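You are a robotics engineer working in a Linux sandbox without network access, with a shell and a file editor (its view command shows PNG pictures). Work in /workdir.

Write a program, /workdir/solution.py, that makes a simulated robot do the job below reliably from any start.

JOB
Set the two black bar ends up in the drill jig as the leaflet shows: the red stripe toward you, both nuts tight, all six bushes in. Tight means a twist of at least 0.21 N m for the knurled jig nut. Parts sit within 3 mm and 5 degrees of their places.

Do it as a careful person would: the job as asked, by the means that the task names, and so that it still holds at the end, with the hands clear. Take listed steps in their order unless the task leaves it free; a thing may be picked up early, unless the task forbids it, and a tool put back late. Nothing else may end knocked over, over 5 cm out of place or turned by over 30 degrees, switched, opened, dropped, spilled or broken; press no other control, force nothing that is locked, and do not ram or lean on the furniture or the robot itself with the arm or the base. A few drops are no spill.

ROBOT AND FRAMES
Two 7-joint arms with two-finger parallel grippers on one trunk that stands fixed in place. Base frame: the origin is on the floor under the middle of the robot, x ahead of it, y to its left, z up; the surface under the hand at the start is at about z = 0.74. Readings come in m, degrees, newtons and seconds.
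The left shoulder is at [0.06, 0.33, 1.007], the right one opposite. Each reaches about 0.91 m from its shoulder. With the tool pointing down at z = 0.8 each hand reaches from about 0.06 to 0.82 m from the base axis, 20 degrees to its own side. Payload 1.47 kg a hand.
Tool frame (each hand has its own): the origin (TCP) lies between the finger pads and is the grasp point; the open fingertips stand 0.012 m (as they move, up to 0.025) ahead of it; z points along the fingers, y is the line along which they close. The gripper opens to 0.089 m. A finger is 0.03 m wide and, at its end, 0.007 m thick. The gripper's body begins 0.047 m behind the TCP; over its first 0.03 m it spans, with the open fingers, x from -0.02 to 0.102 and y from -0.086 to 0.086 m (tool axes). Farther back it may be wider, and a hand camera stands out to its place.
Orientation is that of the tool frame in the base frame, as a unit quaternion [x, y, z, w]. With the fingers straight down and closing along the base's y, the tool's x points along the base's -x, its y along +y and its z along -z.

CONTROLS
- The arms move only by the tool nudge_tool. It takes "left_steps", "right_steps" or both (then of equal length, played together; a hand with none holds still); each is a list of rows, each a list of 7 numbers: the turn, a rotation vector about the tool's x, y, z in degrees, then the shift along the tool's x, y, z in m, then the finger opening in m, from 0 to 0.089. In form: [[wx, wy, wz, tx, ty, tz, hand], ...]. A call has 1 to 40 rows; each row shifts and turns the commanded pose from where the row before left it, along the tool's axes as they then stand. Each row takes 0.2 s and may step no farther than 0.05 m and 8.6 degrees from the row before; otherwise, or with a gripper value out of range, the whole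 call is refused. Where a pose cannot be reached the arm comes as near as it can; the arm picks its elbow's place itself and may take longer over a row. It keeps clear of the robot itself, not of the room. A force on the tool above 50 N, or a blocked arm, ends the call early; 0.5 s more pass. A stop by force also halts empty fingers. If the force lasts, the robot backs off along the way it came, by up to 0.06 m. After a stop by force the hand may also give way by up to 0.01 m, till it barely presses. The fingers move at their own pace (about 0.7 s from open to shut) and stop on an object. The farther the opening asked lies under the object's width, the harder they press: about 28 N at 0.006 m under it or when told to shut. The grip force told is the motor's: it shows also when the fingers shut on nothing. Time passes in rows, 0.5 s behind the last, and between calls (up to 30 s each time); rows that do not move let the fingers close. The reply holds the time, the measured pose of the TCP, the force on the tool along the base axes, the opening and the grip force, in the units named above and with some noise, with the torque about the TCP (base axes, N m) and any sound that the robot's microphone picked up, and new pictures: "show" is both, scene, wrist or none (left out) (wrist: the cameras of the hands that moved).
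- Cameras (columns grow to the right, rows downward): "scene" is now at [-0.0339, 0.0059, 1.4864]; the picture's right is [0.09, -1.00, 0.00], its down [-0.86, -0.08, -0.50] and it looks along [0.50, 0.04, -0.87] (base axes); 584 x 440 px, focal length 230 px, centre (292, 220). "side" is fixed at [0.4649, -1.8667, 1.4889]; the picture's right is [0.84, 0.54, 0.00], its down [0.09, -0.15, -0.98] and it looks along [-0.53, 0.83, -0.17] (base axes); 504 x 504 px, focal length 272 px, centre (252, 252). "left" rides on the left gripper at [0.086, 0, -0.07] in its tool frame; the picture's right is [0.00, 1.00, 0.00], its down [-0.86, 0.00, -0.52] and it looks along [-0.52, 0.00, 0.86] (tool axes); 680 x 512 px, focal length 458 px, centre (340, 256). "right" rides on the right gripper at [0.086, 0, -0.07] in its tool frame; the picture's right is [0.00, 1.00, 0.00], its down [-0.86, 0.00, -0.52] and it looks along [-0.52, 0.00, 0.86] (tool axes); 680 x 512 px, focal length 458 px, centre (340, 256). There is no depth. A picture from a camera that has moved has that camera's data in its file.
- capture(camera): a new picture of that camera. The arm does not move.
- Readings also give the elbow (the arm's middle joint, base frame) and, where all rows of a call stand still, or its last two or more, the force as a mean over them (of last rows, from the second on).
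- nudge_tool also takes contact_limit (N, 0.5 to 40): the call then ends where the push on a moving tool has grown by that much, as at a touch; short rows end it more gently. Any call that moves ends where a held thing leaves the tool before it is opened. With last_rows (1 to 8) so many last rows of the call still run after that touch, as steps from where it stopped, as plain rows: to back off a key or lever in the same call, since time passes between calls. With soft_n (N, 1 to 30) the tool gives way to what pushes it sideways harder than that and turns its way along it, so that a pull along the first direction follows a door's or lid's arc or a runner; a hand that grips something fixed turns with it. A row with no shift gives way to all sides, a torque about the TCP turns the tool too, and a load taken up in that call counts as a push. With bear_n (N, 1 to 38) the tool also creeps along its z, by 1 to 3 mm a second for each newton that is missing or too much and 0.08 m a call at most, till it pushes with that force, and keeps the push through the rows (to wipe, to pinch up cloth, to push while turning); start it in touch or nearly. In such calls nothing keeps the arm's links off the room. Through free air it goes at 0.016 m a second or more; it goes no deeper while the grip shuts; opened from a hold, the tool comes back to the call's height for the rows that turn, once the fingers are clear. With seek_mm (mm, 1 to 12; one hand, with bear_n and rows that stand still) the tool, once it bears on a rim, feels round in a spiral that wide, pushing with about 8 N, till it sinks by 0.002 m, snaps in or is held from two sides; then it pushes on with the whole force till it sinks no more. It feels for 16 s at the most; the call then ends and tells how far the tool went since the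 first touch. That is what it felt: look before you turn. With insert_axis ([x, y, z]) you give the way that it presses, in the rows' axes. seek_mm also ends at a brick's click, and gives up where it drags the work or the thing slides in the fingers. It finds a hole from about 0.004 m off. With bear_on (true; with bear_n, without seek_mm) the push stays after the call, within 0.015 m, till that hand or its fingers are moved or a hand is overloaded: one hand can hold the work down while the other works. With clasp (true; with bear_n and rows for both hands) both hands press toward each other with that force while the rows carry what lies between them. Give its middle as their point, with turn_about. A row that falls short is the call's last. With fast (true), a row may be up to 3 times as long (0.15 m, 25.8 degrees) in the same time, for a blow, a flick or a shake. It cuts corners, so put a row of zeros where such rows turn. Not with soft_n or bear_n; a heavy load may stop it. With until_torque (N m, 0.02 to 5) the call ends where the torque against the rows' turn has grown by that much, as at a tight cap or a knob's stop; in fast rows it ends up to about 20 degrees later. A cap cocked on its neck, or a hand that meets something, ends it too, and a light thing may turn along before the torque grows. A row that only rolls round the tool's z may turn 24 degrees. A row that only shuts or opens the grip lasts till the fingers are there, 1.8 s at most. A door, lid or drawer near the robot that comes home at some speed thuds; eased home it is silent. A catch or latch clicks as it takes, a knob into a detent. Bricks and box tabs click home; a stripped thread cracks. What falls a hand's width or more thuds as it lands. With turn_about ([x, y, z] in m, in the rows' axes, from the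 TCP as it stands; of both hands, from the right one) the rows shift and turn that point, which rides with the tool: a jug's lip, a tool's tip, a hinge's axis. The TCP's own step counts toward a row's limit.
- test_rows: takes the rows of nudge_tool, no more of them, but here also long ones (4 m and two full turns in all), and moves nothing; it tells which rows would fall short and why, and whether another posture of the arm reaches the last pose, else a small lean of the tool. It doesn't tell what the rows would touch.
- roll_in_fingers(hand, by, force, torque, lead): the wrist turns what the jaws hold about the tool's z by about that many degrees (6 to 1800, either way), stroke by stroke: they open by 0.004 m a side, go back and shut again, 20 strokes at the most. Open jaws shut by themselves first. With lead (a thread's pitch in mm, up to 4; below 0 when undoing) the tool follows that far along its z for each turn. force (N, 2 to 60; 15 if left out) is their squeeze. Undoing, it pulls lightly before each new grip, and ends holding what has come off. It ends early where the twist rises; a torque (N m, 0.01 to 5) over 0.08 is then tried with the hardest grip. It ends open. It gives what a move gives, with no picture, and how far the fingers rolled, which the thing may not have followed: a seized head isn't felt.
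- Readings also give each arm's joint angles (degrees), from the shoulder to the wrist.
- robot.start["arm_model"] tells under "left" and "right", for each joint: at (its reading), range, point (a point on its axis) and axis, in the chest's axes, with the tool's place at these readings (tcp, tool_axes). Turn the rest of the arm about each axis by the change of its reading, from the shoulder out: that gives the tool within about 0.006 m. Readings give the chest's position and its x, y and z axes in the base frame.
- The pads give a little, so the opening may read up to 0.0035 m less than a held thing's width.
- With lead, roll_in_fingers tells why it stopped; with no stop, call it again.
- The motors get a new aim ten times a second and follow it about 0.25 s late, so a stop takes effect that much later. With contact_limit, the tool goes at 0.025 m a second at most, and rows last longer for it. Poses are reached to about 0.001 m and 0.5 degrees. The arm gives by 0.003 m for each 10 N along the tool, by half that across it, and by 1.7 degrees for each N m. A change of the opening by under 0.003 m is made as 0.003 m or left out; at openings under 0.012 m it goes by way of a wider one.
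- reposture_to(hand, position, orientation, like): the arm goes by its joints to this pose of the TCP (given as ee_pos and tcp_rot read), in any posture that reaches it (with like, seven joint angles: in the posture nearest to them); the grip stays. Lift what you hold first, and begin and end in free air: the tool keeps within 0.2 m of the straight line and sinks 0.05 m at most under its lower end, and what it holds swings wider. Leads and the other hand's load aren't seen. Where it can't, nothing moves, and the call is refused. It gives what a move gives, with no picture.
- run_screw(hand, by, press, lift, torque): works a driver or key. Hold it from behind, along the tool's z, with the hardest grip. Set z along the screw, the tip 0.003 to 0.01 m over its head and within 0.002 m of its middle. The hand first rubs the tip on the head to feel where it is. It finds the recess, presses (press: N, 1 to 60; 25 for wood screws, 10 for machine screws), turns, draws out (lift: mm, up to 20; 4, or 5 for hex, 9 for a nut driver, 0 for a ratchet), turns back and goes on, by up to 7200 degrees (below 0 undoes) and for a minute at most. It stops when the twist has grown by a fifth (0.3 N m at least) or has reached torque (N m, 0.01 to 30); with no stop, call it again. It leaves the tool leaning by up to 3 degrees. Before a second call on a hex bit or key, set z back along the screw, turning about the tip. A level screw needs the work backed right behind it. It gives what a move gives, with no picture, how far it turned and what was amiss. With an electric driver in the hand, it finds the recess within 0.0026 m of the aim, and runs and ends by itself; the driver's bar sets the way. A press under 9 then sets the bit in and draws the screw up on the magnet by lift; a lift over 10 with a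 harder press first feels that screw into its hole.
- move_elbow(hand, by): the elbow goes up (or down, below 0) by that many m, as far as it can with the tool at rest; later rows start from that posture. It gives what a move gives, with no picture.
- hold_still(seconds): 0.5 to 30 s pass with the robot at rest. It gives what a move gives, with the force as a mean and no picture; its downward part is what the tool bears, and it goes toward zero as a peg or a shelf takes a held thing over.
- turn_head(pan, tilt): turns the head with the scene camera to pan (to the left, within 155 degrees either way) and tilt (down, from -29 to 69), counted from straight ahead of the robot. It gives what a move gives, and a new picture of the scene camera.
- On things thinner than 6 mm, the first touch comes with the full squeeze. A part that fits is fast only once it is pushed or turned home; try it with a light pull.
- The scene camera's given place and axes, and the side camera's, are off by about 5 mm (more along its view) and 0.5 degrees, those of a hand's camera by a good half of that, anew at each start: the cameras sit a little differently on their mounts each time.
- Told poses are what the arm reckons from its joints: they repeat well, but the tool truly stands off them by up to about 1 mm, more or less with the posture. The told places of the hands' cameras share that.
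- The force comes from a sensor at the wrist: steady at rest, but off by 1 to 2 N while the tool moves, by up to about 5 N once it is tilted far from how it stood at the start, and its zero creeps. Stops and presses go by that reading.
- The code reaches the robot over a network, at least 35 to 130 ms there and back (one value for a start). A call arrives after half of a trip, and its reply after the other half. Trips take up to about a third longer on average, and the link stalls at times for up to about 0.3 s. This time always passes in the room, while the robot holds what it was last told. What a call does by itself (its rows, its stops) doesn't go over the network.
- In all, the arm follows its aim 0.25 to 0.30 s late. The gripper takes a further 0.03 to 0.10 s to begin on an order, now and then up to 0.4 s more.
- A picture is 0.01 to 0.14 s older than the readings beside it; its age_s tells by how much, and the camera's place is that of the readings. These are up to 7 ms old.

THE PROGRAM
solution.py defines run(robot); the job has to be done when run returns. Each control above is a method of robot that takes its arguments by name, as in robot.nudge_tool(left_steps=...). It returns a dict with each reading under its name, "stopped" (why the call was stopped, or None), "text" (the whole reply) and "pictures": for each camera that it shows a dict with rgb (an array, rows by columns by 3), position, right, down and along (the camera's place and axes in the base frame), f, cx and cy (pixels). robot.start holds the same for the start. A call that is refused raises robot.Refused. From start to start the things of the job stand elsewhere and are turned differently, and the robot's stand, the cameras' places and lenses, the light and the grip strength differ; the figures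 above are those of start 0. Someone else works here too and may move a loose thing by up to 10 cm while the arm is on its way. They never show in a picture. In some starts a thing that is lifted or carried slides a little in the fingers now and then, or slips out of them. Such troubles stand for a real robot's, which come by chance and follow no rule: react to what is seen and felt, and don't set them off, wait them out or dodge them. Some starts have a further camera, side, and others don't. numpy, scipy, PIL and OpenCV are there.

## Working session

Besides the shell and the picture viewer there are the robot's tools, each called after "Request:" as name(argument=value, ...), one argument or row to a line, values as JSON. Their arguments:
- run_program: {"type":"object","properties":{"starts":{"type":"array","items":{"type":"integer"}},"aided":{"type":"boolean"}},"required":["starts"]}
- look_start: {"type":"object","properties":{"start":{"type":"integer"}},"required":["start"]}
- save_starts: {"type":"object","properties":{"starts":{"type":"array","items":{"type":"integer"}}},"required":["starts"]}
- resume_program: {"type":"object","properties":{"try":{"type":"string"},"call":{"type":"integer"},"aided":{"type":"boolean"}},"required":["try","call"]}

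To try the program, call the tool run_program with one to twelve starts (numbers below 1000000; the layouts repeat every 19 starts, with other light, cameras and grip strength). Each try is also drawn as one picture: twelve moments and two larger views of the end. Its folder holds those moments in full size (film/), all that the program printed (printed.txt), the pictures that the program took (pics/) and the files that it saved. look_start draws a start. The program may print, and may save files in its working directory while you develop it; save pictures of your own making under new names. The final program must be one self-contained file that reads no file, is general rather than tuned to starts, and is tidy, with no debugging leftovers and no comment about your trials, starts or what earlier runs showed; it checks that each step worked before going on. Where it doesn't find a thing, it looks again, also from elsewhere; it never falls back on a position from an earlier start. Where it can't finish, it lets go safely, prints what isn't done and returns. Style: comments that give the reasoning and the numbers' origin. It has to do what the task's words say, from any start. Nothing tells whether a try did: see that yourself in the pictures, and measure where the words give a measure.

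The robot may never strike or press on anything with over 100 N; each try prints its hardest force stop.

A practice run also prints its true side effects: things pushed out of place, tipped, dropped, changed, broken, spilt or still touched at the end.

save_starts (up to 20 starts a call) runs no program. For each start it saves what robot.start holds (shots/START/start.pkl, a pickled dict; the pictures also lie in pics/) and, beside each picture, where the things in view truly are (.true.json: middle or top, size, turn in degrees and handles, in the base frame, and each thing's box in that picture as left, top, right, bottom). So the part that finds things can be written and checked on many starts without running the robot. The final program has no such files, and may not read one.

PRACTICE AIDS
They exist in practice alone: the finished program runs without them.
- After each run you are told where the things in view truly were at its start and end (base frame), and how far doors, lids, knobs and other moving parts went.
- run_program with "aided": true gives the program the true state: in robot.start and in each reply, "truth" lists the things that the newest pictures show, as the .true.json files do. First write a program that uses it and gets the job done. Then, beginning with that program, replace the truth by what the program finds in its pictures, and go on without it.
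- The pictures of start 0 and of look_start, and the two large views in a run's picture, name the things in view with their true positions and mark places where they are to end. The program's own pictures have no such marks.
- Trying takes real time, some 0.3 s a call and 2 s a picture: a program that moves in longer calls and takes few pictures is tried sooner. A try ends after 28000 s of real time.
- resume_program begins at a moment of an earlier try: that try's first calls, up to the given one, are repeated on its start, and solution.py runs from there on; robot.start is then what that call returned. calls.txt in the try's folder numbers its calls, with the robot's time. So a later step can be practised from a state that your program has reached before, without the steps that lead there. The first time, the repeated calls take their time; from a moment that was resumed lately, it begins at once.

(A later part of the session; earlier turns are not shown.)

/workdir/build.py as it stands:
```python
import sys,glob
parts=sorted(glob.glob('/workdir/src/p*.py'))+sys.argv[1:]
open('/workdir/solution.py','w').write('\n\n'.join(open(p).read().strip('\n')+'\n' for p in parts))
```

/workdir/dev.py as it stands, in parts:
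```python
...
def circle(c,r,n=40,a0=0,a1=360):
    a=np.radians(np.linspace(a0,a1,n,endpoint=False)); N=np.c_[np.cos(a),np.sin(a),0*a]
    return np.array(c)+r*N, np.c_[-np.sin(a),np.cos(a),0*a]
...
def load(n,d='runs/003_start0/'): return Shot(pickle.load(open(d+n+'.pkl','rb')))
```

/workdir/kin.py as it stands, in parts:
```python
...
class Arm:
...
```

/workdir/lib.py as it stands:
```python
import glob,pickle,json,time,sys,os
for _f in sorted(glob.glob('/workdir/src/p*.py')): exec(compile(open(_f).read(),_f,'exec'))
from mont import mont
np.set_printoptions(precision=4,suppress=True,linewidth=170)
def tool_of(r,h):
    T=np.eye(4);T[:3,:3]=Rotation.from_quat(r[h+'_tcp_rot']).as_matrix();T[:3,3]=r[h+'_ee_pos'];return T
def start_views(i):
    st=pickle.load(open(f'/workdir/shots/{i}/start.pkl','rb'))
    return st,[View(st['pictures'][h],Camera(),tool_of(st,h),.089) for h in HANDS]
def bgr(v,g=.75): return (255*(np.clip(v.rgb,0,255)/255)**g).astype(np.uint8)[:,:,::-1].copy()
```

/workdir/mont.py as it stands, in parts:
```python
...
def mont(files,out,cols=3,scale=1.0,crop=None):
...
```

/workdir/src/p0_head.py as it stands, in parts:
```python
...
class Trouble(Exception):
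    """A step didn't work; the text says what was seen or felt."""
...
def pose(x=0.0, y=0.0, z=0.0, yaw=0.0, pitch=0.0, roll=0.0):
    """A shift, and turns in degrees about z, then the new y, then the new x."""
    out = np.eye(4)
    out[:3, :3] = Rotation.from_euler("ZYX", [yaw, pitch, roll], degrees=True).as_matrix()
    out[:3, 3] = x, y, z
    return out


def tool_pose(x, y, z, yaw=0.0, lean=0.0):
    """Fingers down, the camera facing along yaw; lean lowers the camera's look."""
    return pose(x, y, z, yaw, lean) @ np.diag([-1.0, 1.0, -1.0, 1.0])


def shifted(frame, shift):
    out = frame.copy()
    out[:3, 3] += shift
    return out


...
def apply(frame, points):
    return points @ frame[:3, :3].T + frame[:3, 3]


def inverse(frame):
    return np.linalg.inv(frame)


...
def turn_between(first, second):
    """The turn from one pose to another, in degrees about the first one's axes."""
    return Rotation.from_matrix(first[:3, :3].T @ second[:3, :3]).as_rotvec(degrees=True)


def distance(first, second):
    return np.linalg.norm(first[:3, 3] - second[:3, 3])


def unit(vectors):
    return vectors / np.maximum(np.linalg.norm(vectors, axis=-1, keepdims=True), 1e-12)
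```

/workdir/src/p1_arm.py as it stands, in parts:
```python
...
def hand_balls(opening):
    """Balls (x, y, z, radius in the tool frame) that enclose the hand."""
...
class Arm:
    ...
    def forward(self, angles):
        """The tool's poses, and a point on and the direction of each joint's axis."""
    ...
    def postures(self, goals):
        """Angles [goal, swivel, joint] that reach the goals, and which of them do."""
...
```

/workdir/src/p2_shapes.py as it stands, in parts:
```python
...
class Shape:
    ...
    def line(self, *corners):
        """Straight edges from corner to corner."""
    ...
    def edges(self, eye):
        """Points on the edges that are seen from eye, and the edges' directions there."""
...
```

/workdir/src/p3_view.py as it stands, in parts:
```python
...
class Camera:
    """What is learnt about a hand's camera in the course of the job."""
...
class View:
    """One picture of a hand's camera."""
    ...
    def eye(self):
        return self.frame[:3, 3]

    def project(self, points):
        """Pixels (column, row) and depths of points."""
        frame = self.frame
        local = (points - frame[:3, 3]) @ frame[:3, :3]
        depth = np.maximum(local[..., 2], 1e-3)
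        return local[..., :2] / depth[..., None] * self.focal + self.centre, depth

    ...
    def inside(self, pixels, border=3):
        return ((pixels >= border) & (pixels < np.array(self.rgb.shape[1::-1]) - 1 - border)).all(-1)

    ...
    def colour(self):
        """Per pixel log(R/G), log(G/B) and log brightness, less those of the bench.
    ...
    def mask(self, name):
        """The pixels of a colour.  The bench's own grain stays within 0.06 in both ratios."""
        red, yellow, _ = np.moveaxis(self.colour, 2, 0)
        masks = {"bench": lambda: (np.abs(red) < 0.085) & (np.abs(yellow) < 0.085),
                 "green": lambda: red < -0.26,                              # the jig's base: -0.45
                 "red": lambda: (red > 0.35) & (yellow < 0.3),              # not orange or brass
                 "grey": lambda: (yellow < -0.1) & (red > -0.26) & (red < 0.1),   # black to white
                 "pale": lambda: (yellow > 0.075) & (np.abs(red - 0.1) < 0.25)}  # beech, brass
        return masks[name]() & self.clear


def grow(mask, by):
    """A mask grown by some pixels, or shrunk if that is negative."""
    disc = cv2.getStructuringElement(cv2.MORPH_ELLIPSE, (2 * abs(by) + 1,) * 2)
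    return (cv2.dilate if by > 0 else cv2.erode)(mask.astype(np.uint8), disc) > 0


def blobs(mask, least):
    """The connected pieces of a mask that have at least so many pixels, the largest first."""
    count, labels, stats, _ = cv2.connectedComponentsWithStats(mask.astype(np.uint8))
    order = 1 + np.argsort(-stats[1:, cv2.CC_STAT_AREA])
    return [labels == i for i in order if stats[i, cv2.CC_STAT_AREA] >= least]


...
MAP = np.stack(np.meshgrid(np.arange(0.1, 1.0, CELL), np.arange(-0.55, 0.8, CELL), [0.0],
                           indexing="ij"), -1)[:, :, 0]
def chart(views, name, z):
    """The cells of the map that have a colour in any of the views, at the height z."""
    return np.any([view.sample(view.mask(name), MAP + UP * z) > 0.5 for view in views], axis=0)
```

```bash
cd /workdir && cat dev.py t_room.py t_arm.py mont.py base.py; ls runs/003_start0 runs/003_start0/pics | head -80; cat shots/0/pics/*right*.true.json | head -c 3000
```

```text
"""development version of the edge fitter (free geometry)"""
import numpy as np, cv2, pickle
from scipy.spatial.transform import Rotation as Rot
from scipy.optimize import least_squares
np.set_printoptions(precision=4,suppress=True,linewidth=160)
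class Shot:
    def __init__(s,pic):
        s.rgb=pic['rgb'].astype(np.float32)
        M=np.array([pic['right'],pic['down'],pic['along']]).T
        U,_,V=np.linalg.svd(M); s.R0=U@V; s.p0=np.array(pic['position'],float)
        s.f=pic['f']; s.c=np.array([pic['cx']-.5,pic['cy']-.5]); s.mount(np.zeros(6))
        s.img=cv2.GaussianBlur(s.rgb,(0,0),0.7)
    def mount(s,k):
        s.R=s.R0@Rot.from_rotvec(k[:3]).as_matrix(); s.p=s.p0+s.R0@k[3:6]
    def project(s,P):
        c=(P-s.p)@s.R
        return c[...,:2]/c[...,2:]*s.f+s.c
def circle(c,r,n=40,a0=0,a1=360):
    a=np.radians(np.linspace(a0,a1,n,endpoint=False)); N=np.c_[np.cos(a),np.sin(a),0*a]
    return np.array(c)+r*N, np.c_[-np.sin(a),np.cos(a),0*a]
def line(a,b,n=20):
    a=np.array(a,float);b=np.array(b,float); t=np.linspace(.08,.92,n)[:,None]
    return a+(b-a)*t, np.tile((b-a)/np.linalg.norm(b-a),(n,1))
def rect(c,hx,hy,n=20):
    c=np.array(c,float); k=[c+[sx*hx,sy*hy,0] for sx,sy in[(1,1),(-1,1),(-1,-1),(1,-1)]]
    return cat([line(k[i],k[(i+1)%4],n) for i in range(4)])
def sides(a,b,r,eye,n=10):
    a=np.array(a,float);b=np.array(b,float); t=(b-a)/np.linalg.norm(b-a)
    e=eye-a; e=e-t*(e@t); d=np.linalg.norm(e); e/=d; w=np.cross(t,e); c=r/d; s=np.sqrt(1-c*c)
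    return cat([line(a+r*(c*e+g*s*w),b+r*(c*e+g*s*w),n) for g in(1,-1)])
def cat(L): return np.vstack([l[0] for l in L]),np.vstack([l[1] for l in L])
def search(s,P,T,rng):
    uv=s.project(P); t=s.project(P+T*1e-4)-uv; t/=np.linalg.norm(t,axis=1)[:,None]+1e-12
    n=np.c_[-t[:,1],t[:,0]]; d=np.arange(-rng-1,rng+1.01,.5)
    prof=0
    for o in(-1,0,1):
        q=(uv[:,None]+n[:,None]*d[None,:,None]+o*t[:,None]).astype(np.float32)
        prof=prof+cv2.remap(s.img,q[...,0],q[...,1],cv2.INTER_CUBIC,borderMode=cv2.BORDER_REPLICATE)/3
    g=np.linalg.norm(prof[:,2:]-prof[:,:-2],axis=2); d=d[1:-1]
    pk=(g[:,1:-1]>=g[:,2:])&(g[:,1:-1]>=g[:,:-2])
    sc=np.where(pk,np.sqrt(g[:,1:-1])*np.exp(-.5*(d[1:-1]/rng)**2*2),0); i=sc.argmax(1)+1; k=np.arange(len(P))
    a,b,c=g[k,i-1],g[k,i],g[k,i+1]
    off=d[i]+.25*(a-c)/np.minimum(a-2*b+c,-1e-6)
    H,W=s.rgb.shape[:2]
    ok=(sc.max(1)>0)&(b>3)&(uv[:,0]>3)&(uv[:,0]<W-4)&(uv[:,1]>3)&(uv[:,1]<H-4)&(((P-s.p)@s.R)[:,2]>.02)
    return uv+n*off[:,None],n,ok
def fit(shots,model,x0,free,rngs=(8,5,3,2,2),verbose=True):
    """model(x,i,shot)->P,T in base frame (and mounts the shot)"""
    x=dict(x0)
    for rng in rngs:
        M=[search(s,*model(x,i,s),rng) for i,s in enumerate(shots)]
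        def res(v):
            y=dict(x); y.update(zip(free,v)); out=[]
            for i,(s,(q,n,ok)) in enumerate(zip(shots,M)):
                P,_=model(y,i,s); out.append(((s.project(P[ok])-q[ok])*n[ok]).sum(1))
            return np.concatenate(out)
        r=least_squares(res,[x[k] for k in free],loss='cauchy',f_scale=max(.3,rng/8),x_scale='jac',diff_step=None,max_nfev=15)
        x.update(zip(free,r.x))
    f=r.fun
    if verbose: print('n',len(f),'median |r| %.3f'%np.median(abs(f)),'in0.5 %.2f'%np.mean(abs(f)<.5))
    return x
def draw(s,P,z=3,pad=25):
    uv=s.project(P); H,W=s.rgb.shape[:2]
    lo=np.clip(uv.min(0)-pad,0,[W-10,H-10]).astype(int); hi=np.clip(uv.max(0)+pad,10,[W,H]).astype(int)
    im=s.rgb[lo[1]:hi[1],lo[0]:hi[0],::-1]; im=(255*(im/255)**.7).astype(np.uint8)
    im=cv2.resize(im,None,fx=z,fy=z,interpolation=cv2.INTER_CUBIC)
    for u,v in (uv-lo+.5)*z-.5: cv2.circle(im,(int(round(u)),int(round(v))),1,(0,255,0),-1)
    return im
def place(PT,x,y,z,yaw,pitch=0):
    R=Rot.from_euler('ZY',[yaw,pitch],degrees=True).as_matrix(); return PT[0]@R.T+[x,y,z],PT[1]@R.T
def eye_in(s,x,y,z,yaw,pitch=0):
    R=Rot.from_euler('ZY',[yaw,pitch],degrees=True).as_matrix(); return (s.p-[x,y,z])@R
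def load(n,d='runs/003_start0/'): return Shot(pickle.load(open(d+n+'.pkl','rb')))
from lib import *
ims=[]
for i in range(19):
    st,V=start_views(i)
    bench=chart(V,'bench',BENCH); grey=chart(V,'grey',BENCH); green=chart(V,'green',JIG_TOP)
    main=blobs(grow(grow(bench,-2),2),1)[0]
    rows=main.any(1); edge=np.where(main,MAP[...,1],-1).max(1)[rows]
    g=blobs(green,1)[0]
    print(i,'edge',np.percentile(edge,[30,50,70,90]),'wood',V[0].camera.wood,V[1].camera.wood,'jig',MAP[g][:,:2].min(0),MAP[g][:,:2].max(0))
    im=np.zeros(bench.shape+(3,),np.uint8); im[grey]=(200,200,200); im[bench]=(60,100,150); im[green]=(0,200,0)
    ims.append(im)
mont(ims,'v/a.png',5,.5)
exec(open('src/p0_head.py').read()); exec(open('src/p1_arm.py').read())
import pickle,time
np.set_printoptions(precision=3,suppress=True,linewidth=160)
st=pickle.load(open('shots/0/start.pkl','rb')); a=Arm(st,'left')
c,r=a.balls(np.radians([[17.6,-56.4,-37.4,181.2,-15.4,46.6,109.3]]),hand_balls(.089)); print(c[0,:,1]+r)
t=time.time(); q,g=a.postures([tool_pose(.25,.05,.8,y) for y in range(0,360,15)]); print(time.time()-t,g.sum(1))
c,r=a.balls(q[6],hand_balls(.03)); print(np.c_[np.degrees(q[6]),(c[:,:,1]+r).max(1),g[6]])
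for p in [(.5,.1,.8),(.49,.484,.77),(.3,.35,1.32)]:
  q,g=a.postures([tool_pose(*p,107)]); c,r=a.balls(q[0],hand_balls(.04)); print(np.c_[np.degrees(q[0]),(c[:,:,1]+r).max(1),(c[:,:,1]+r).argmax(1),g[0]])
for i in range(19):
    st=pickle.load(open(f'shots/{i}/start.pkl','rb')); a=Arm(st,'left'); c,r=a.balls(a.zero[None],hand_balls(.089)); print(i,'%.3f'%(c[0,:,1]+r).max(),end='; ')
import sys, cv2, numpy as np
def mont(files,out,cols=3,scale=1.0,crop=None):
    ims=[]
    for f in files:
        im=cv2.imread(f) if isinstance(f,str) else f
        if crop: im=im[crop[1]:crop[3],crop[0]:crop[2]]
        im=cv2.resize(im,None,fx=scale,fy=scale,interpolation=cv2.INTER_CUBIC if scale>1 else cv2.INTER_AREA)
        if isinstance(f,str): cv2.putText(im,f[-28:],(3,12),0,0.4,(0,255,255),1)
        ims.append(im)
    h=max(i.shape[0] for i in ims); w=max(i.shape[1] for i in ims)
    rows=(len(ims)+cols-1)//cols
    M=np.zeros((rows*h,cols*w,3),np.uint8)
    for k,i in enumerate(ims):
        M[k//cols*h:k//cols*h+i.shape[0],k%cols*w:k%cols*w+i.shape[1]]=i
    cv2.imwrite(out,M)
if __name__=='__main__':
    mont(sys.argv[4:],sys.argv[1],int(sys.argv[2]),float(sys.argv[3]))
import numpy as np, pickle, cv2
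from scipy.spatial.transform import Rotation as Rot
DOWN=np.diag([-1.,1.,-1.])
def Rz(a): return Rot.from_euler('z',a,degrees=True).as_matrix()
def Ry(a): return Rot.from_euler('y',a,degrees=True).as_matrix()
def Rx(a): return Rot.from_euler('x',a,degrees=True).as_matrix()
def down(yaw=0,pitch=0): return Rz(yaw)@Ry(-pitch)@DOWN
CAM=np.array([0.086,0,-0.07]); ALONG=np.array([-0.5176,0,0.8556])
class X:
    def __init__(s,robot):
        s.r=robot; s.last=robot.start; s.w={'left':0.089,'right':0.089}; s.n=0
    def pose(s,h):
        return np.array(s.last[h+'_ee_pos']),Rot.from_quat(s.last[h+'_tcp_rot']).as_matrix()
    def rows(s,p0,R0,p1,R1,w,step=0.04,ang=8):
        rv=Rot.from_matrix(R0.T@R1).as_rotvec(degrees=True)
        n=max(1,int(np.ceil(max(np.linalg.norm(p1-p0)/step,np.linalg.norm(rv)/ang))))
        out=[];R=R0
        for i in range(n):
            out.append(list(rv/n)+list(R.T@(p1-p0)/n)+[w])
            R=R@Rot.from_rotvec(rv/n,degrees=True).as_matrix()
        return [[float(v) for v in r] for r in out]
    def go(s,h,p,R=None,w=None,step=0.04,ang=8,**kw):
        p0,R0=s.pose(h)
        if R is None: R=R0
        if w is not None: s.w[h]=w
        rows=s.rows(p0,R0,np.array(p,float),R,s.w[h],step,ang)
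        for i in range(0,len(rows),40):
            s.last=s.r.nudge_tool(**{h+'_steps':rows[i:i+40]},**kw)
        p1,R1=s.pose(h)
        print(h,'go',np.round(p,4),'err',np.round((p1-p)*1000,1),np.round(Rot.from_matrix(R1@R.T).as_rotvec(degrees=True),2),'F',s.last[h+'_force'],'w',s.last[h+'_width'],s.last['stopped'],s.last[h+'_joint angles'])
        return s.last
    def snap(s,h,name):
        r=s.r.capture(camera=h)
        pic=r['pictures'][h]
        pic=dict(pic); pic['tcp']=s.pose(h) if h in('left','right') else None; pic['truth']=r.get('truth')
        pickle.dump(pic,open(name+'.pkl','wb'))
        cv2.imwrite(name+'.png',pic['rgb'][:,:,::-1])
        return pic
    def look(s,h,target,dist,yaw=0,pitch=0,name=None):
        R=down(yaw,pitch)
        p=np.array(target)-R@(CAM+ALONG*dist)
        s.go(h,p,R)
        return s.snap(h,name)
runs/003_start0:
bar2_top.pkl
bar2_top.png
bar_ring.pkl
bar_ring.png
bar_side.pkl
bar_side.png
bar_top.pkl
bar_top.png
blk_end.pkl
blk_end.png
blk_low0.pkl
blk_low0.png
blk_low1.pkl
blk_low1.png
blk_top0.pkl
blk_top0.png
blk_top1.pkl
blk_top1.png
blk_top2.pkl
blk_top2.png
calls.txt
film
film.png
jig_low.pkl
jig_low.png
jig_low2.pkl
jig_low2.png
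jig_obl.pkl
jig_obl.png
jig_top.pkl
jig_top.png
nut_low.pkl
nut_low.png
nut_top.pkl
nut_top.png
pics
plate_obl.pkl
plate_obl.png
plate_top.pkl
plate_top.png
printed.txt
saddle_low.pkl
saddle_low.png
saddle_top.pkl
saddle_top.png
sleeve_low.pkl
sleeve_low.png
sleeve_top.pkl
sleeve_top.png
solution.py
top_all.pkl
top_all.png

runs/003_start0/pics:
000_left.json
000_left.png
000_right.json
000_right.png
000_scene.json
000_scene.png
000_side.json
000_side.png
003_right.json
003_right.png
006_right.json
006_right.png
008_right.json
008_right.png
010_right.json
010_right.png
013_right.json
013_right.png
015_right.json
015_right.png
018_right.json
018_right.png
020_right.json
020_right.png
022_right.json
{"time_s": 0.0, "things": [{"name": "jig bridge plate", "centre": [0.351, 0.14, 0.746], "size": [0.194, 0.056, 0.012], "yaw": -101.0, "tilt": 0, "foot_top_z": [0.74, 0.752], "box": [564, 0, 643, 16]}, {"name": "jig spigot", "centre": [0.245, 0.175, 0.77], "size": [0.03, 0.03, 0.048], "yaw": -87.0, "tilt": 0, "foot_top_z": [0.746, 0.794]}, {"name": "jig saddle", "centre": [0.569, 0.058, 0.754], "size": [0.044, 0.03, 0.028], "yaw": 132.0, "tilt": 0, "foot_top_z": [0.74, 0.768], "box": [364, 191, 423, 253]}, {"name": "black bar end", "centre": [0.472, 0.349, 0.763], "size": [0.167, 0.033, 0.048], "yaw": 163.0, "tilt": 1, "foot_top_z": [0.738, 0.788], "box": [672, 168, 680, 207]}, {"name": "jig sleeve", "centre": [0.52, 0.27, 0.757], "size": [0.02, 0.02, 0.035], "yaw": -100.0, "tilt": 0, "foot_top_z": [0.74, 0.775], "box": [616, 157, 661, 193]}, {"name": "thick washer", "centre": [0.242, 0.23, 0.772], "size": [0.023, 0.023, 0.005], "yaw": -87.0, "tilt": 0, "foot_top_z": [0.77, 0.775]}, {"name": "jig spigot", "centre": [0.26, -0.125, 0.77], "size": [0.03, 0.03, 0.048], "yaw": -87.0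, "tilt": 0, "foot_top_z": [0.746, 0.794]}, {"name": "jig saddle", "centre": [0.509, -0.048, 0.754], "size": [0.044, 0.03, 0.028], "yaw": -167.0, "tilt": 0, "foot_top_z": [0.74, 0.768], "box": [248, 128, 300, 193]}, {"name": "black bar end", "centre": [0.425, -0.117, 0.763], "size": [0.167, 0.033, 0.048], "yaw": -3.0, "tilt": 1, "foot_top_z": [0.738, 0.788], "box": [158, 0, 200, 167]}, {"name": "jig sleeve", "centre": [0.294, 0.277, 0.757], "size": [0.02, 0.02, 0.035], "yaw": 162.0, "tilt": 0, "foot_top_z": [0.74, 0.775]}, {"name": "thick washer", "centre": [0.263, -0.179, 0.772], "size": [0.023, 0.023, 0.005], "yaw": -87.0, "tilt": 0, "foot_top_z": [0.77, 0.775]}, {"name": "knurled jig nut", "centre": [0.334, 0.417, 0.748], "size": [0.03, 0.03, 0.017], "yaw": -76.0, "tilt": 0, "foot_top_z": [0.74, 0.757]}, {"name": "knurled jig nut", "centre": [0.337, -0.191, 0.748], "size": [0.03, 0.03, 0.017], "yaw": 20.0, "tilt": 0, "foot_top_z": [0.74, 0.757]}, {"name": "jig parts block", "centre": [0.252, 0.025, 0.757], "size": [0.44, 0.036, 0.034], "yaw": -87.0, "tilt": 0, "foot_top_z": [0.74, 0.774]}, {"name": "jig leaflet", "centre": [0.733, 0.137, 0.873], "size": [0.42, 0.193, 0.265], "yaw": -95.0, "tilt": 0, "foot_top_z": [0.74, 1.005], "box": [234, 261, 680, 512]}, {"name": "stripped bar end", "centre": [0.486, -0.234, 0.761], "size": [0.09, 0.033, 0.132], "yaw": -180.0, "tilt": 51, "foot_top_z": [0.685, 0.837], "box": [0, 31, 96, 212]}]}
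```

View /workdir/start0/pics/000_scene.png

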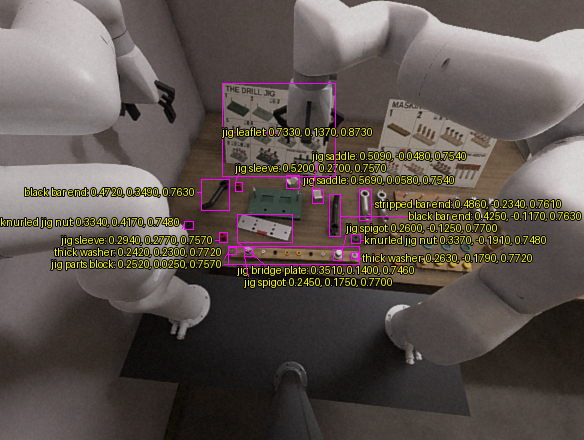

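View /workdir/start0/pics/000_right.png

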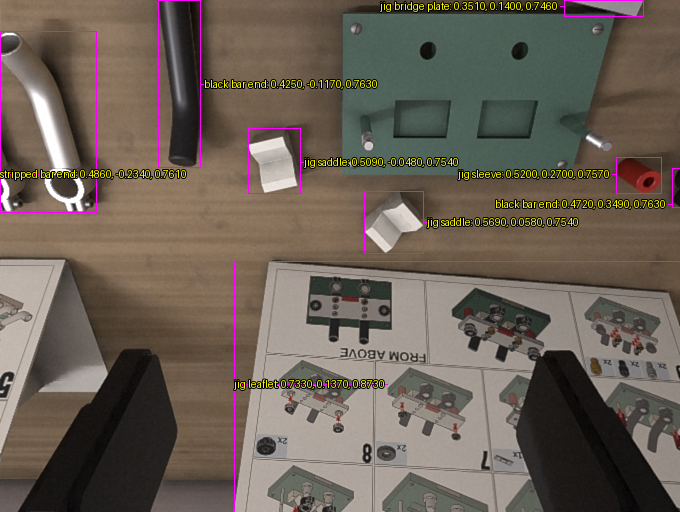

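```bash
cd /workdir && cat > t_lay.py <<'EOF'
from lib import *
def truth(i):
    things={}
    for f in sorted(glob.glob(f'shots/{i}/pics/*.true.json')):
        for t in json.load(open(f))['things']:
            things[(t['name'],tuple(t['centre']))]=t
    return list(things.values())
if __name__=='__main__':
  ims=[]
  for i in range(19):
    st,V=start_views(i)
    bench=chart(V,'bench',BENCH); green=chart(V,'green',JIG_TOP)
    main=blobs(grow(grow(bench,-2),2),1)[0]
    rows=main.any(1); edge=np.percentile(np.where(main,MAP[...,1],-1).max(1)[rows],90)
    S=420
    im=np.full((340,400,3),255,np.uint8)
    P=lambda x,y:(int((0.6-y)*S),int((0.95-x)*S))
    g=blobs(green,1)[0]
    for p in MAP[g]: cv2.circle(im,P(p[0],p[1]),1,(0,160,0),-1)
    cv2.line(im,P(0,edge+.02),P(1,edge+.02),(0,0,0),2)
    for t in truth(i):
        c=t['centre'];s=t['size'];a=np.radians(t['yaw']);u=np.array([np.cos(a),np.sin(a)]);w=np.array([-u[1],u[0]])
        pts=np.array([P(*(np.array(c[:2])+u*s[0]/2*sx+w*s[1]/2*sy)) for sx,sy in[(1,1),(1,-1),(-1,-1),(-1,1)]])
        col={'black bar end':(0,0,0),'jig sleeve':(0,0,255),'jig saddle':(255,0,0),'knurled jig nut':(255,0,255),'jig bridge plate':(0,140,255)}.get(t['name'],(150,150,150))
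        cv2.polylines(im,[pts],True,col,1)
        if t['name']=='black bar end': cv2.circle(im,P(*(np.array(c[:2])-u*.056)),7,col,1)
    for sy in(.33,-.33): cv2.circle(im,P(.06,sy),int(.7*S),(200,200,0),1)
    cv2.putText(im,str(i),(360,20),0,.7,(0,0,0),2)
    ims.append(im)
  mont(ims,'v/a.png',5,1)
EOF
python3 t_lay.py; python3 -c "
import cv2
im=cv2.imread('/workdir/runs/003_start0/top_all.png'); print(im.shape)"; ls /workdir/runs/002_start0 | head -30
```

```text
(512, 680, 3)
L_0_0.pkl
L_0_0.png
L_0_1.pkl
L_0_1.png
L_0_2.pkl
L_0_2.png
L_0_3.pkl
L_0_3.png
L_1_0.pkl
L_1_0.png
L_1_1.pkl
L_1_1.png
L_1_2.pkl
L_1_2.png
L_1_3.pkl
L_1_3.png
L_2_0.pkl
L_2_0.png
L_2_1.pkl
L_2_1.png
L_2_2.pkl
L_2_2.png
L_2_3.pkl
L_2_3.png
L_all.pkl
L_all.png
calls.txt
film
film.png
pics
```

View /workdir/v/a.png

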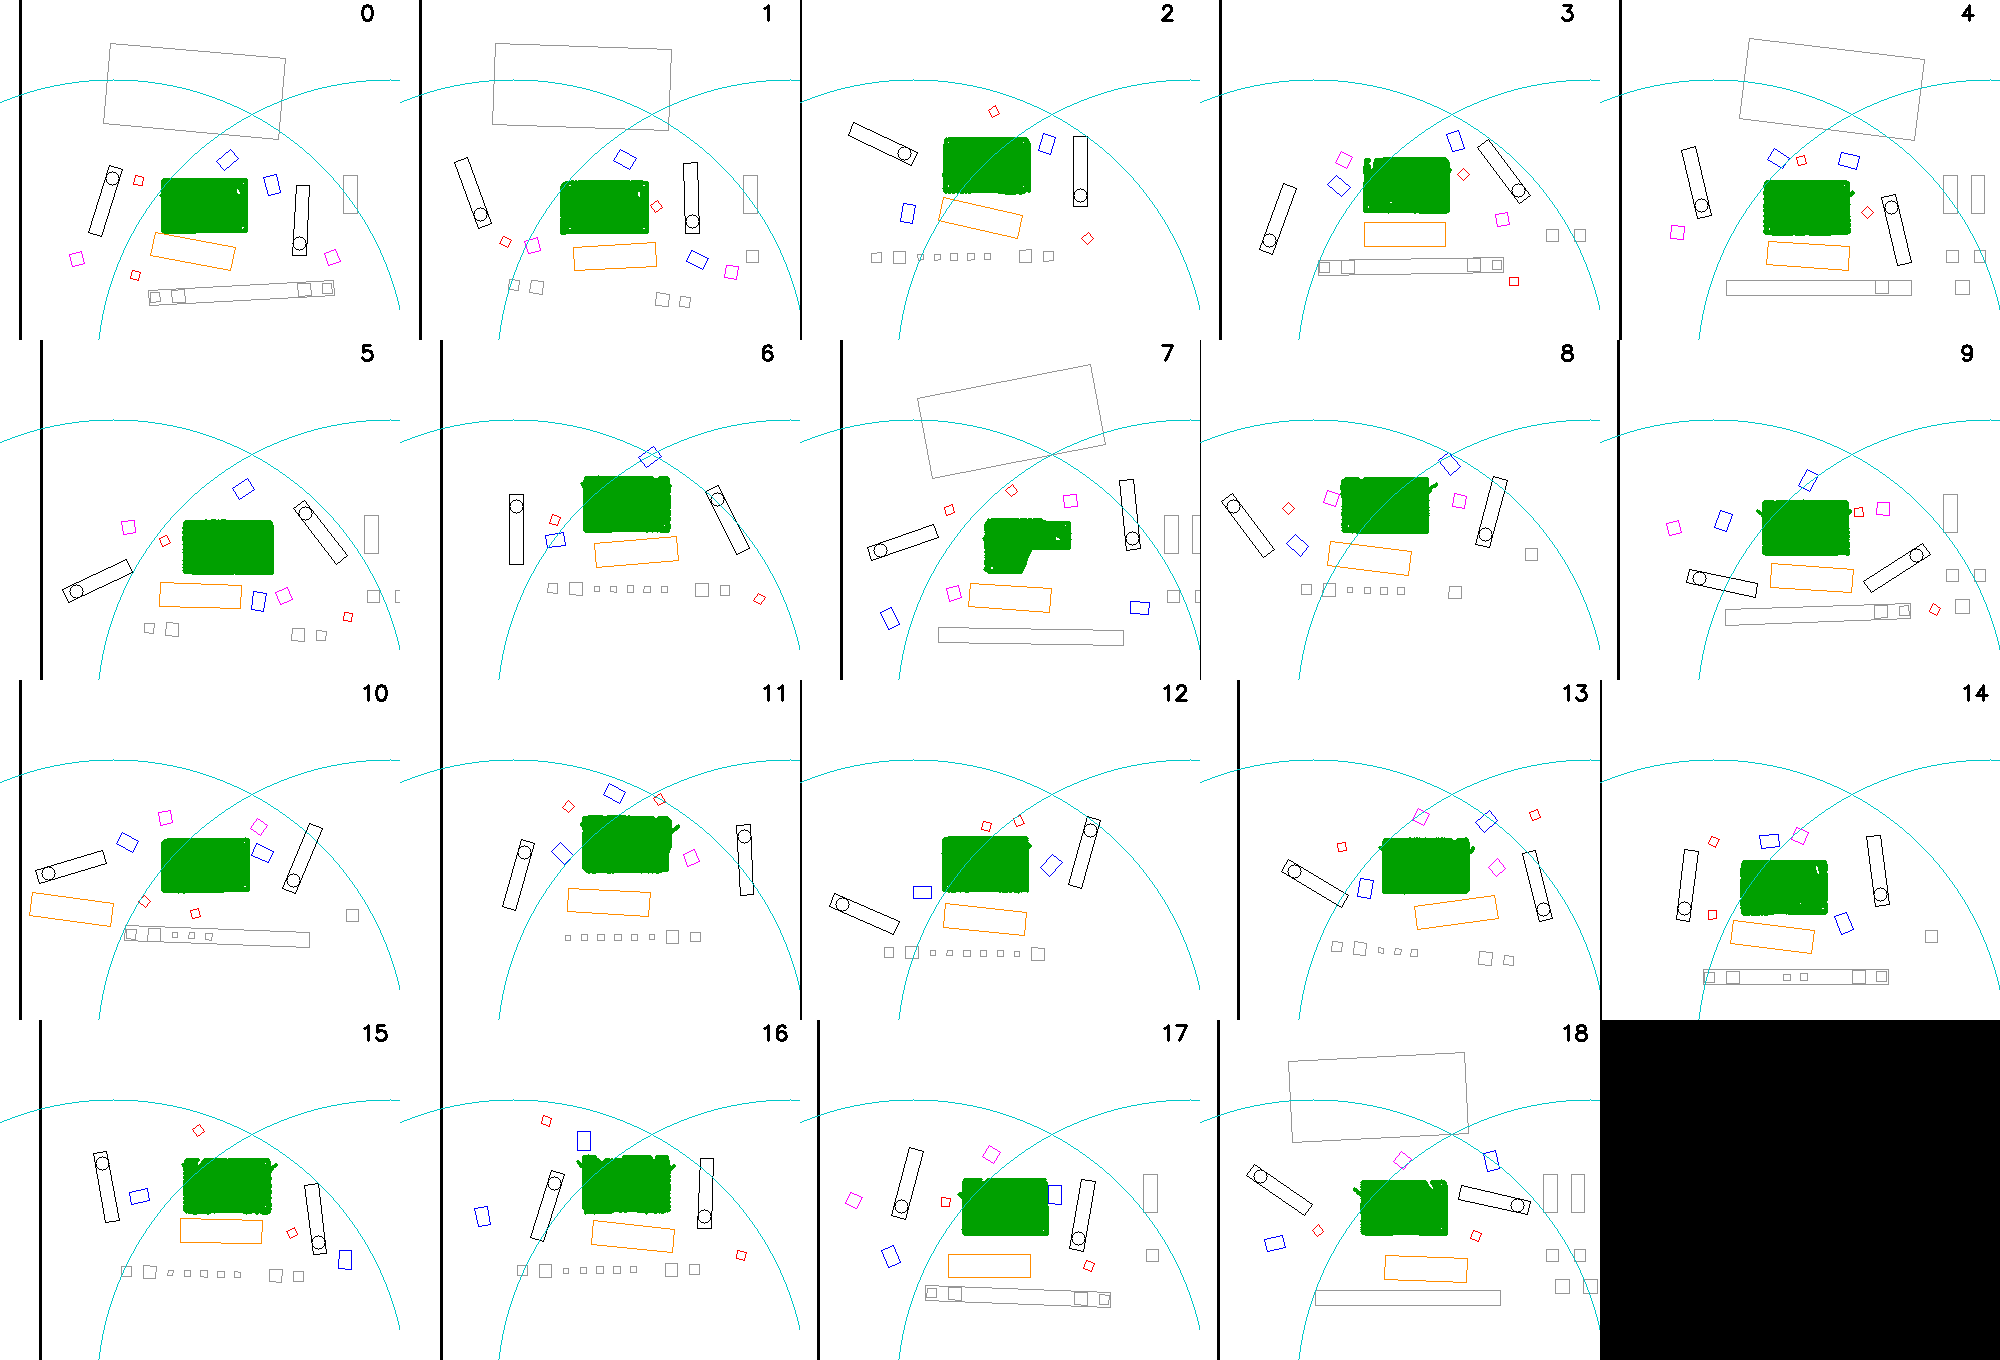

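```bash
cd /workdir && python3 - <<'EOF'
import re
s=open('src/p3_view.py').read()
s=s.replace('''        masks = {"bench": lambda:''','''        masks = {"any": lambda: True,
                 "bench": lambda:''')
open('src/p3_view.py','w').write(s)
EOF
cat > src/p4_fit.py <<'EOF'
# ------------------------------------------------------------------- fitting

class Thing:
    """A shape, and where it is."""

    def __init__(self, shape, frame):
        self.shape, self.frame = shape, frame

    @property
    def skin(self):
        return apply(self.frame, self.shape.skin)

    def hides(self, points, eye, grown):
        back = inverse(self.frame)
        return self.shape.hides(apply(back, points), apply(back, eye), grown)


def visible_edges(view, thing, others):
    """The points of a thing's edges that the picture shows, and the edges' directions."""
    points, tangents = thing.shape.edges(apply(inverse(thing.frame), view.eye))
    points, tangents = apply(thing.frame, points), tangents @ thing.frame[:3, :3].T
    seen = view.inside(view.project(points)[0])
    points, tangents = points[seen], tangents[seen]
    # Edges just beside something nearer would be mixed up with its outline.
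    nearer = points + 3 * MM * unit(view.eye - points)
    seen = ~Thing(view.fingers, view.tool).hides(points, view.eye, 0.5 * MM)
    for other in others:
        if other is not thing:
            seen &= ~other.hides(nearer, view.eye, 0.7 * MM)
    return points[seen], tangents[seen]


def match_edges(view, points, tangents, reach):
    """Looks across each edge, reach pixels to either side, for a step in colour.

    Gives the direction across, how far off the step lies, and whether there is one.
    """
    pixels = view.project(points)[0]
    along = unit(view.project(points + 0.1 * MM * tangents)[0] - pixels)
    across = along[:, ::-1] * (-1, 1)
    steps = np.arange(-reach - 1, reach + 1.01, 0.5)
    profile = 0
    for aside in (-1, 0, 1):
        line = ((pixels + aside * along)[:, None] + across[:, None] * steps[:, None]).astype(np.float32)
        profile += cv2.remap(view.rgb, line[..., 0], line[..., 1], cv2.INTER_CUBIC,
                             borderMode=cv2.BORDER_REPLICATE) / 3
    slope = np.linalg.norm(profile[:, 2:] - profile[:, :-2], axis=2)
    before, here, after, steps = slope[:, :-2], slope[:, 1:-1], slope[:, 2:], steps[2:-2]
    # The pictures' grain gives slopes of up to 3 grey levels a pixel.
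    peaks = (here >= before) & (here >= after) & (here > 3)
    best = np.where(peaks, np.sqrt(here) * np.exp(-(steps / reach) ** 2), 0).argmax(1)
    before, here, after = (values[np.arange(len(best)), best] for values in (before, here, after))
    offset = steps[best] + 0.25 * (before - after) / np.minimum(before - 2 * here + after, -1e-6)
    return across, np.clip(offset, -reach, reach), peaks.any(1)


def twist(amounts):
    """A pose from a shift and a rotation vector."""
    out = shifted(np.eye(4), amounts[:3])
    out[:3, :3] = Rotation.from_rotvec(amounts[3:]).as_matrix()
    return out


def fit(thing, views, slack, others=(), pivot=None, reach=6, calibrate=False):
    """Moves a thing till its edges lie on those in the pictures; gives the share that do.

    slack tells how far off it may be along and about the axes of pivot (its
    own, if none is given), in mm and degrees.  With calibrate the mount of
    the pictures' camera is fitted too: it is off by some 3 mm and 0.3 degrees.
    """
    first, pivot = thing.frame, thing.frame if pivot is None else pivot
    units = np.repeat([MM, np.radians(1)], 3)
    spread = np.maximum(np.concatenate([slack * units, np.repeat([3, 0.3], 3) * units * calibrate]), 1e-9)
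    camera, mount = views[0].camera, views[0].camera.mount
    amounts, share = np.zeros(12), 0.0
    for width in np.maximum(np.round(reach * 0.7 ** np.arange(8)), 2):
        rates, offsets, count = [], [], 0
        for view in views:
            points, tangents = visible_edges(view, thing, others)
            if len(points) == 0:
                continue
            across, offset, found = match_edges(view, points, tangents, width)
            pixels, depth = view.project(points)
            inward = -(across * (pixels - view.centre)).sum(1, keepdims=True)
            pull = (np.hstack([across * view.focal, inward]) / depth[:, None]) @ view.frame[:3, :3].T
            rate = [sign * part @ frame[:3, :3]
                    for sign, frame in ((1, pivot @ twist(amounts[:6])), (-1, view.frame))
                    for part in (pull, np.cross(points - frame[:3, 3], pull))]
            rates.append(np.hstack(rate)[found] * spread)
            offsets.append(offset[found])
            count += len(points)
        if count < 12:
            return 0.0
        rates, offsets = np.vstack(rates), np.concatenate(offsets)
        step = np.zeros(12)
        for _ in range(4):              # least squares that give way to stray matches
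            weights = 1 / (1 + ((offsets - rates @ step) / (width / 4)) ** 2)
            step = np.linalg.solve((rates.T * weights) @ rates + np.eye(12),
                                   (rates.T * weights) @ offsets - amounts / spread)
        amounts += step * spread
        share = np.sum(np.abs(offsets - rates @ step) < 0.8) / count
        thing.frame = pivot @ twist(amounts[:6]) @ inverse(pivot) @ first
        if calibrate:
            camera.mount = mount @ twist(amounts[6:])
    return share
EOF
cat > src/p5_rig.py <<'EOF'
# ---------------------------------------------------------------- the robot

OPEN = 0.089
OVER_ALL = JIG_TOP + (STUD_TOP + 8) * MM    # nothing on the bench but the leaflets is as tall


class Room:
    """What the arms have to keep off: the wall on the left, and the leaflets."""

    def __init__(self, views):
        # The wall stands 20 mm beyond the bench's left edge.
        bench = blobs(grow(grow(chart(views, "bench", BENCH), -2), 2), 1)[0]
        self.edge = np.percentile(np.where(bench, MAP[..., 1], -1).max(1)[bench.any(1)], 90)
        self.wall = self.edge + 20 * MM
        self.leaflets = cKDTree(np.full((1, 3), 9.0))

    def find_leaflets(self, views, jig):
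        """They are all that is over 60 mm wide behind the jig; 265 mm tall, they lean back by 20 degrees."""
        covered = chart(views, "any", BENCH) & ~grow(grow(chart(views, "bench", BENCH), -1), 1)
        covered &= (MAP[..., 0] > jig[0, 3] + 0.085) & (MAP[..., 1] < self.edge - 0.01)
        wide = cv2.morphologyEx(covered.astype(np.uint8), cv2.MORPH_OPEN, np.ones((31, 31))) > 0
        columns = np.flatnonzero(wide.any(0))[::2]
        foot = MAP[wide.argmax(0)[columns], columns] + UP * BENCH
        slope = np.outer(np.arange(0, 0.27, 0.005), (np.tan(np.radians(20)), 0, 1))
        if len(foot):
            self.leaflets = cKDTree((foot[:, None] + slope).reshape(-1, 3))

    def gaps(self, centres, radii):
        """How far balls are from the wall and the leaflets."""
        near = self.leaflets.query(centres, distance_upper_bound=0.15)[0]
        return np.minimum(self.wall - centres[..., 1], near) - radii


class Hand:
    """One arm with its gripper and camera.  The two hands share the newest readings."""

    def __init__(self, robot, name, readings):
        self.robot, self.name, self.readings = robot, name, readings
        self.arm, self.camera = Arm(robot.start, name), Camera()
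        self.side = 1 if name == "left" else -1
        self.opening = OPEN             # as last asked for
        self.load = np.zeros((0, 4))    # balls round what it carries, in the tool frame
        self.room = self.other = None

    def read(self, what):
        return np.array(self.readings[f"{self.name}_{what}"])

    @property
    def tool(self):
        out = shifted(np.eye(4), self.read("ee_pos"))
        out[:3, :3] = Rotation.from_quat(self.read("tcp_rot")).as_matrix()
        return out

    @property
    def angles(self):
        return np.radians(self.read("joint angles"))

    def call(self, control, **arguments):
        reply = getattr(self.robot, control)(**arguments)
        self.readings.update(reply)
        return reply

    def nudge(self, rows, **options):
        rows = [[float(value) for value in (*row, self.opening)] for row in rows]
        return self.call("nudge_tool", **{f"{self.name}_steps": rows}, **options)

    def move(self, goal, step=0.025, **options):
        """Goes straight to a pose, by so much a row; tells why it was stopped, if it was."""
        here = self.tool
        turn, shift = turn_between(here, goal), goal[:3, 3] - here[:3, 3]
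        count = int(np.clip(np.ceil(max(np.linalg.norm(shift) / step, np.linalg.norm(turn) / 8)), 1, 40))
        turned = Rotation.from_rotvec(np.outer(np.arange(count) / count, turn), degrees=True)
        rows = [(*turn / count, *shift / count @ here[:3, :3] @ axes) for axes in turned.as_matrix()]
        return self.nudge(rows, **options)["stopped"]

    def settle(self, goal):
        """Corrects what the joints' friction (some 0.5 mm at the tool) has left of a move."""
        for _ in range(4):
            if distance(self.tool, goal) < 0.25 * MM and np.abs(turn_between(self.tool, goal)).max() < 0.2:
                return
            self.move(goal)

    def set_fingers(self, opening):
        self.opening = float(np.clip(opening, 0, OPEN))
        self.nudge(np.zeros((2, 6)))
        return float(self.read("width"))

    def view(self, reply):
        return View(reply["pictures"][self.name], self.camera, self.tool, float(self.read("width")))

    def look(self):
        """Takes a picture once the arm has come to rest."""
        return self.view(self.nudge(np.zeros((1, 6)), show="wrist"))

    # Longer ways are gone by the joints, since only so the elbow's place can be chosen.

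    def balls(self, angles):
        return self.arm.balls(angles, np.vstack([hand_balls(float(self.read("width"))), self.load]))

    def gaps(self, angles):
        """For each posture, how far the arm is from the room and the other arm, and its lowest point."""
        centres, radii = self.balls(angles)
        others, their_radii = self.other.balls(self.other.angles[None])
        apart = np.linalg.norm(centres[:, :, None] - others[0], axis=3) - their_radii
        gaps = np.minimum(self.room.gaps(centres, radii), apart.min(2) - radii - 0.02)
        return gaps, (centres[..., 2] - radii).min(1)

    def rate(self, goals):
        """The postures [goal, swivel] for the goals, and their costs (infinite: of no use)."""
        angles, good = self.arm.postures(goals)
        gaps = self.gaps(angles[good])[0]
        limits = self.arm.limits
        spare = np.minimum(angles[good] - limits[:, 0], limits[:, 1] - angles[good]).min(1)
        # The elbow (the first eight balls) may end 25 mm from where it is meant to.
        cramped = np.exp(-gaps.min(1) / 0.015) + np.exp(-gaps[:, 1:8].min(1) / 0.04)
        costs = np.full(good.shape, np.inf)
        costs[good] = np.where(gaps.min(1) < 0, np.inf, 4 * cramped + 4 * np.exp(-spare / 0.2)
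                               + 0.5 * np.abs(angles[good][:, 2]))
        return angles, costs

    def passable(self, stops):
        """Whether the way through some postures keeps 15 mm off everything, or as far as its ends do."""
        stops = [self.angles, *stops]
        gaps, lowest = self.gaps(np.vstack([np.linspace(a, b, 25) for a, b in zip(stops, stops[1:])]))
        gaps = gaps.min(1)
        return gaps.min() > min(0.017, gaps[0], gaps[-1]) - 0.002 and lowest.min() > min(OVER_ALL, lowest[0] - MM)

    def travel(self, goal, *later):
        """Goes to a pose, in a posture that also suits the poses that are to follow."""
        angles, costs = self.rate([goal, *later])
        costs = costs.max(0) + 0.2 * np.abs(angles[0] - self.angles)[:, :6].sum(1)
        ends = [angles[0, i] for i in np.argsort(costs)[:3] if np.isfinite(costs[i])]
        hubs, hub_costs = self.rate([tool_pose(0.38, self.side * 0.17, 1.05)])
        hubs = hubs[0, np.isfinite(hub_costs[0])]
        for end in ends:
            detours = [[np.append(hub[:6], roll), end] for hub in hubs
                       for roll in ((self.angles[6] + end[6]) / 2, self.angles[6], end[6])]
            for stops in [[end]] + detours:
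                if self.passable(stops) and all(self._reposture(stop) for stop in stops):
                    return
        raise Trouble(f"the {self.name} arm finds no clear way to {goal[:3, 3].round(3)}")

    def _reposture(self, angles):
        goal = self.arm.forward(angles[None])[0][0]
        try:
            reply = self.call("reposture_to", hand=self.name, position=goal[:3, 3].tolist(),
                              orientation=Rotation.from_matrix(goal[:3, :3]).as_quat().tolist(),
                              like=np.degrees(angles).tolist())
        except self.robot.Refused:
            return False
        if reply["stopped"]:
            raise Trouble(f"the {self.name} arm was stopped on its way: {reply['stopped']}")
        return True

    def park(self):
        """Out of the other arm's way: the left hand goes up, since the wall is beside it."""
        self.travel(tool_pose(0.30, 0.33, 1.3) if self.side > 0 else tool_pose(0.30, -0.42, 1.15))
EOF
cat > d_collect.py <<'EOF'
import pickle
def run(robot):
    readings=dict(robot.start)
    L,R=hands=[Hand(robot,n,readings) for n in HANDS]
    views=[h.view(robot.start) for h in hands]
    room=Room(views); L.other,R.other=R,L; L.room=R.room=room
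    print('wall',room.wall)
    out=[(h.name,robot.start['pictures'][h.name],h.tool,float(h.read('width')),robot.start.get('truth')) for h in hands]
    def look(h):
        r=h.nudge(np.zeros((1,6)),show='wrist'); out.append((h.name,r['pictures'][h.name],h.tool,float(h.read('width')),r.get('truth')))
        print(h.name,'t',r['time'],h.tool[:3,3].round(4),h.read('joint angles'),'gap',h.gaps(h.angles[None])[0].min().round(3))
        return h.view(r)
    for h in (R,L):
        y=min(.30,room.wall-.22) if h is L else -.08
        for x in (.50,.33):
            h.travel(tool_pose(x,y,1.08,0,10)); views.append(look(h))
    c=MAP[blobs(chart(views,'green',JIG_TOP),1)[0]].mean(0)
    jig=pose(c[0],c[1],JIG_TOP); room.find_leaflets(views,jig)
    for h in (R,L):
        h.other.park()
        away=c[:2]-h.arm.shoulder[:2]; spot=h.arm.shoulder[:2]+unit(away)*min(.64,np.linalg.norm(away))
        yaw=np.degrees(np.arctan2(away[1],away[0]))
        for k,t in enumerate((-135,-45,45,135)):
            g=tool_pose(*spot,.93,yaw+t)
            if k==0: h.travel(g)
            else: h.move(g)
            look(h)
    pickle.dump(out,open('views.pkl','wb'))
EOF
python3 build.py d_collect.py && python3 -c "import solution"; sed -n 1,12p runs/003_start0/calls.txt
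```

```text
1 1.4 s nudge_tool
2 2.7 s nudge_tool
3 2.7 s capture
4 5.5 s nudge_tool
5 5.5 s capture
6 7.2 s nudge_tool
7 7.3 s capture
8 8.7 s nudge_tool
9 8.7 s capture
10 12.5 s nudge_tool
11 12.5 s capture
12 16.3 s nudge_tool
```

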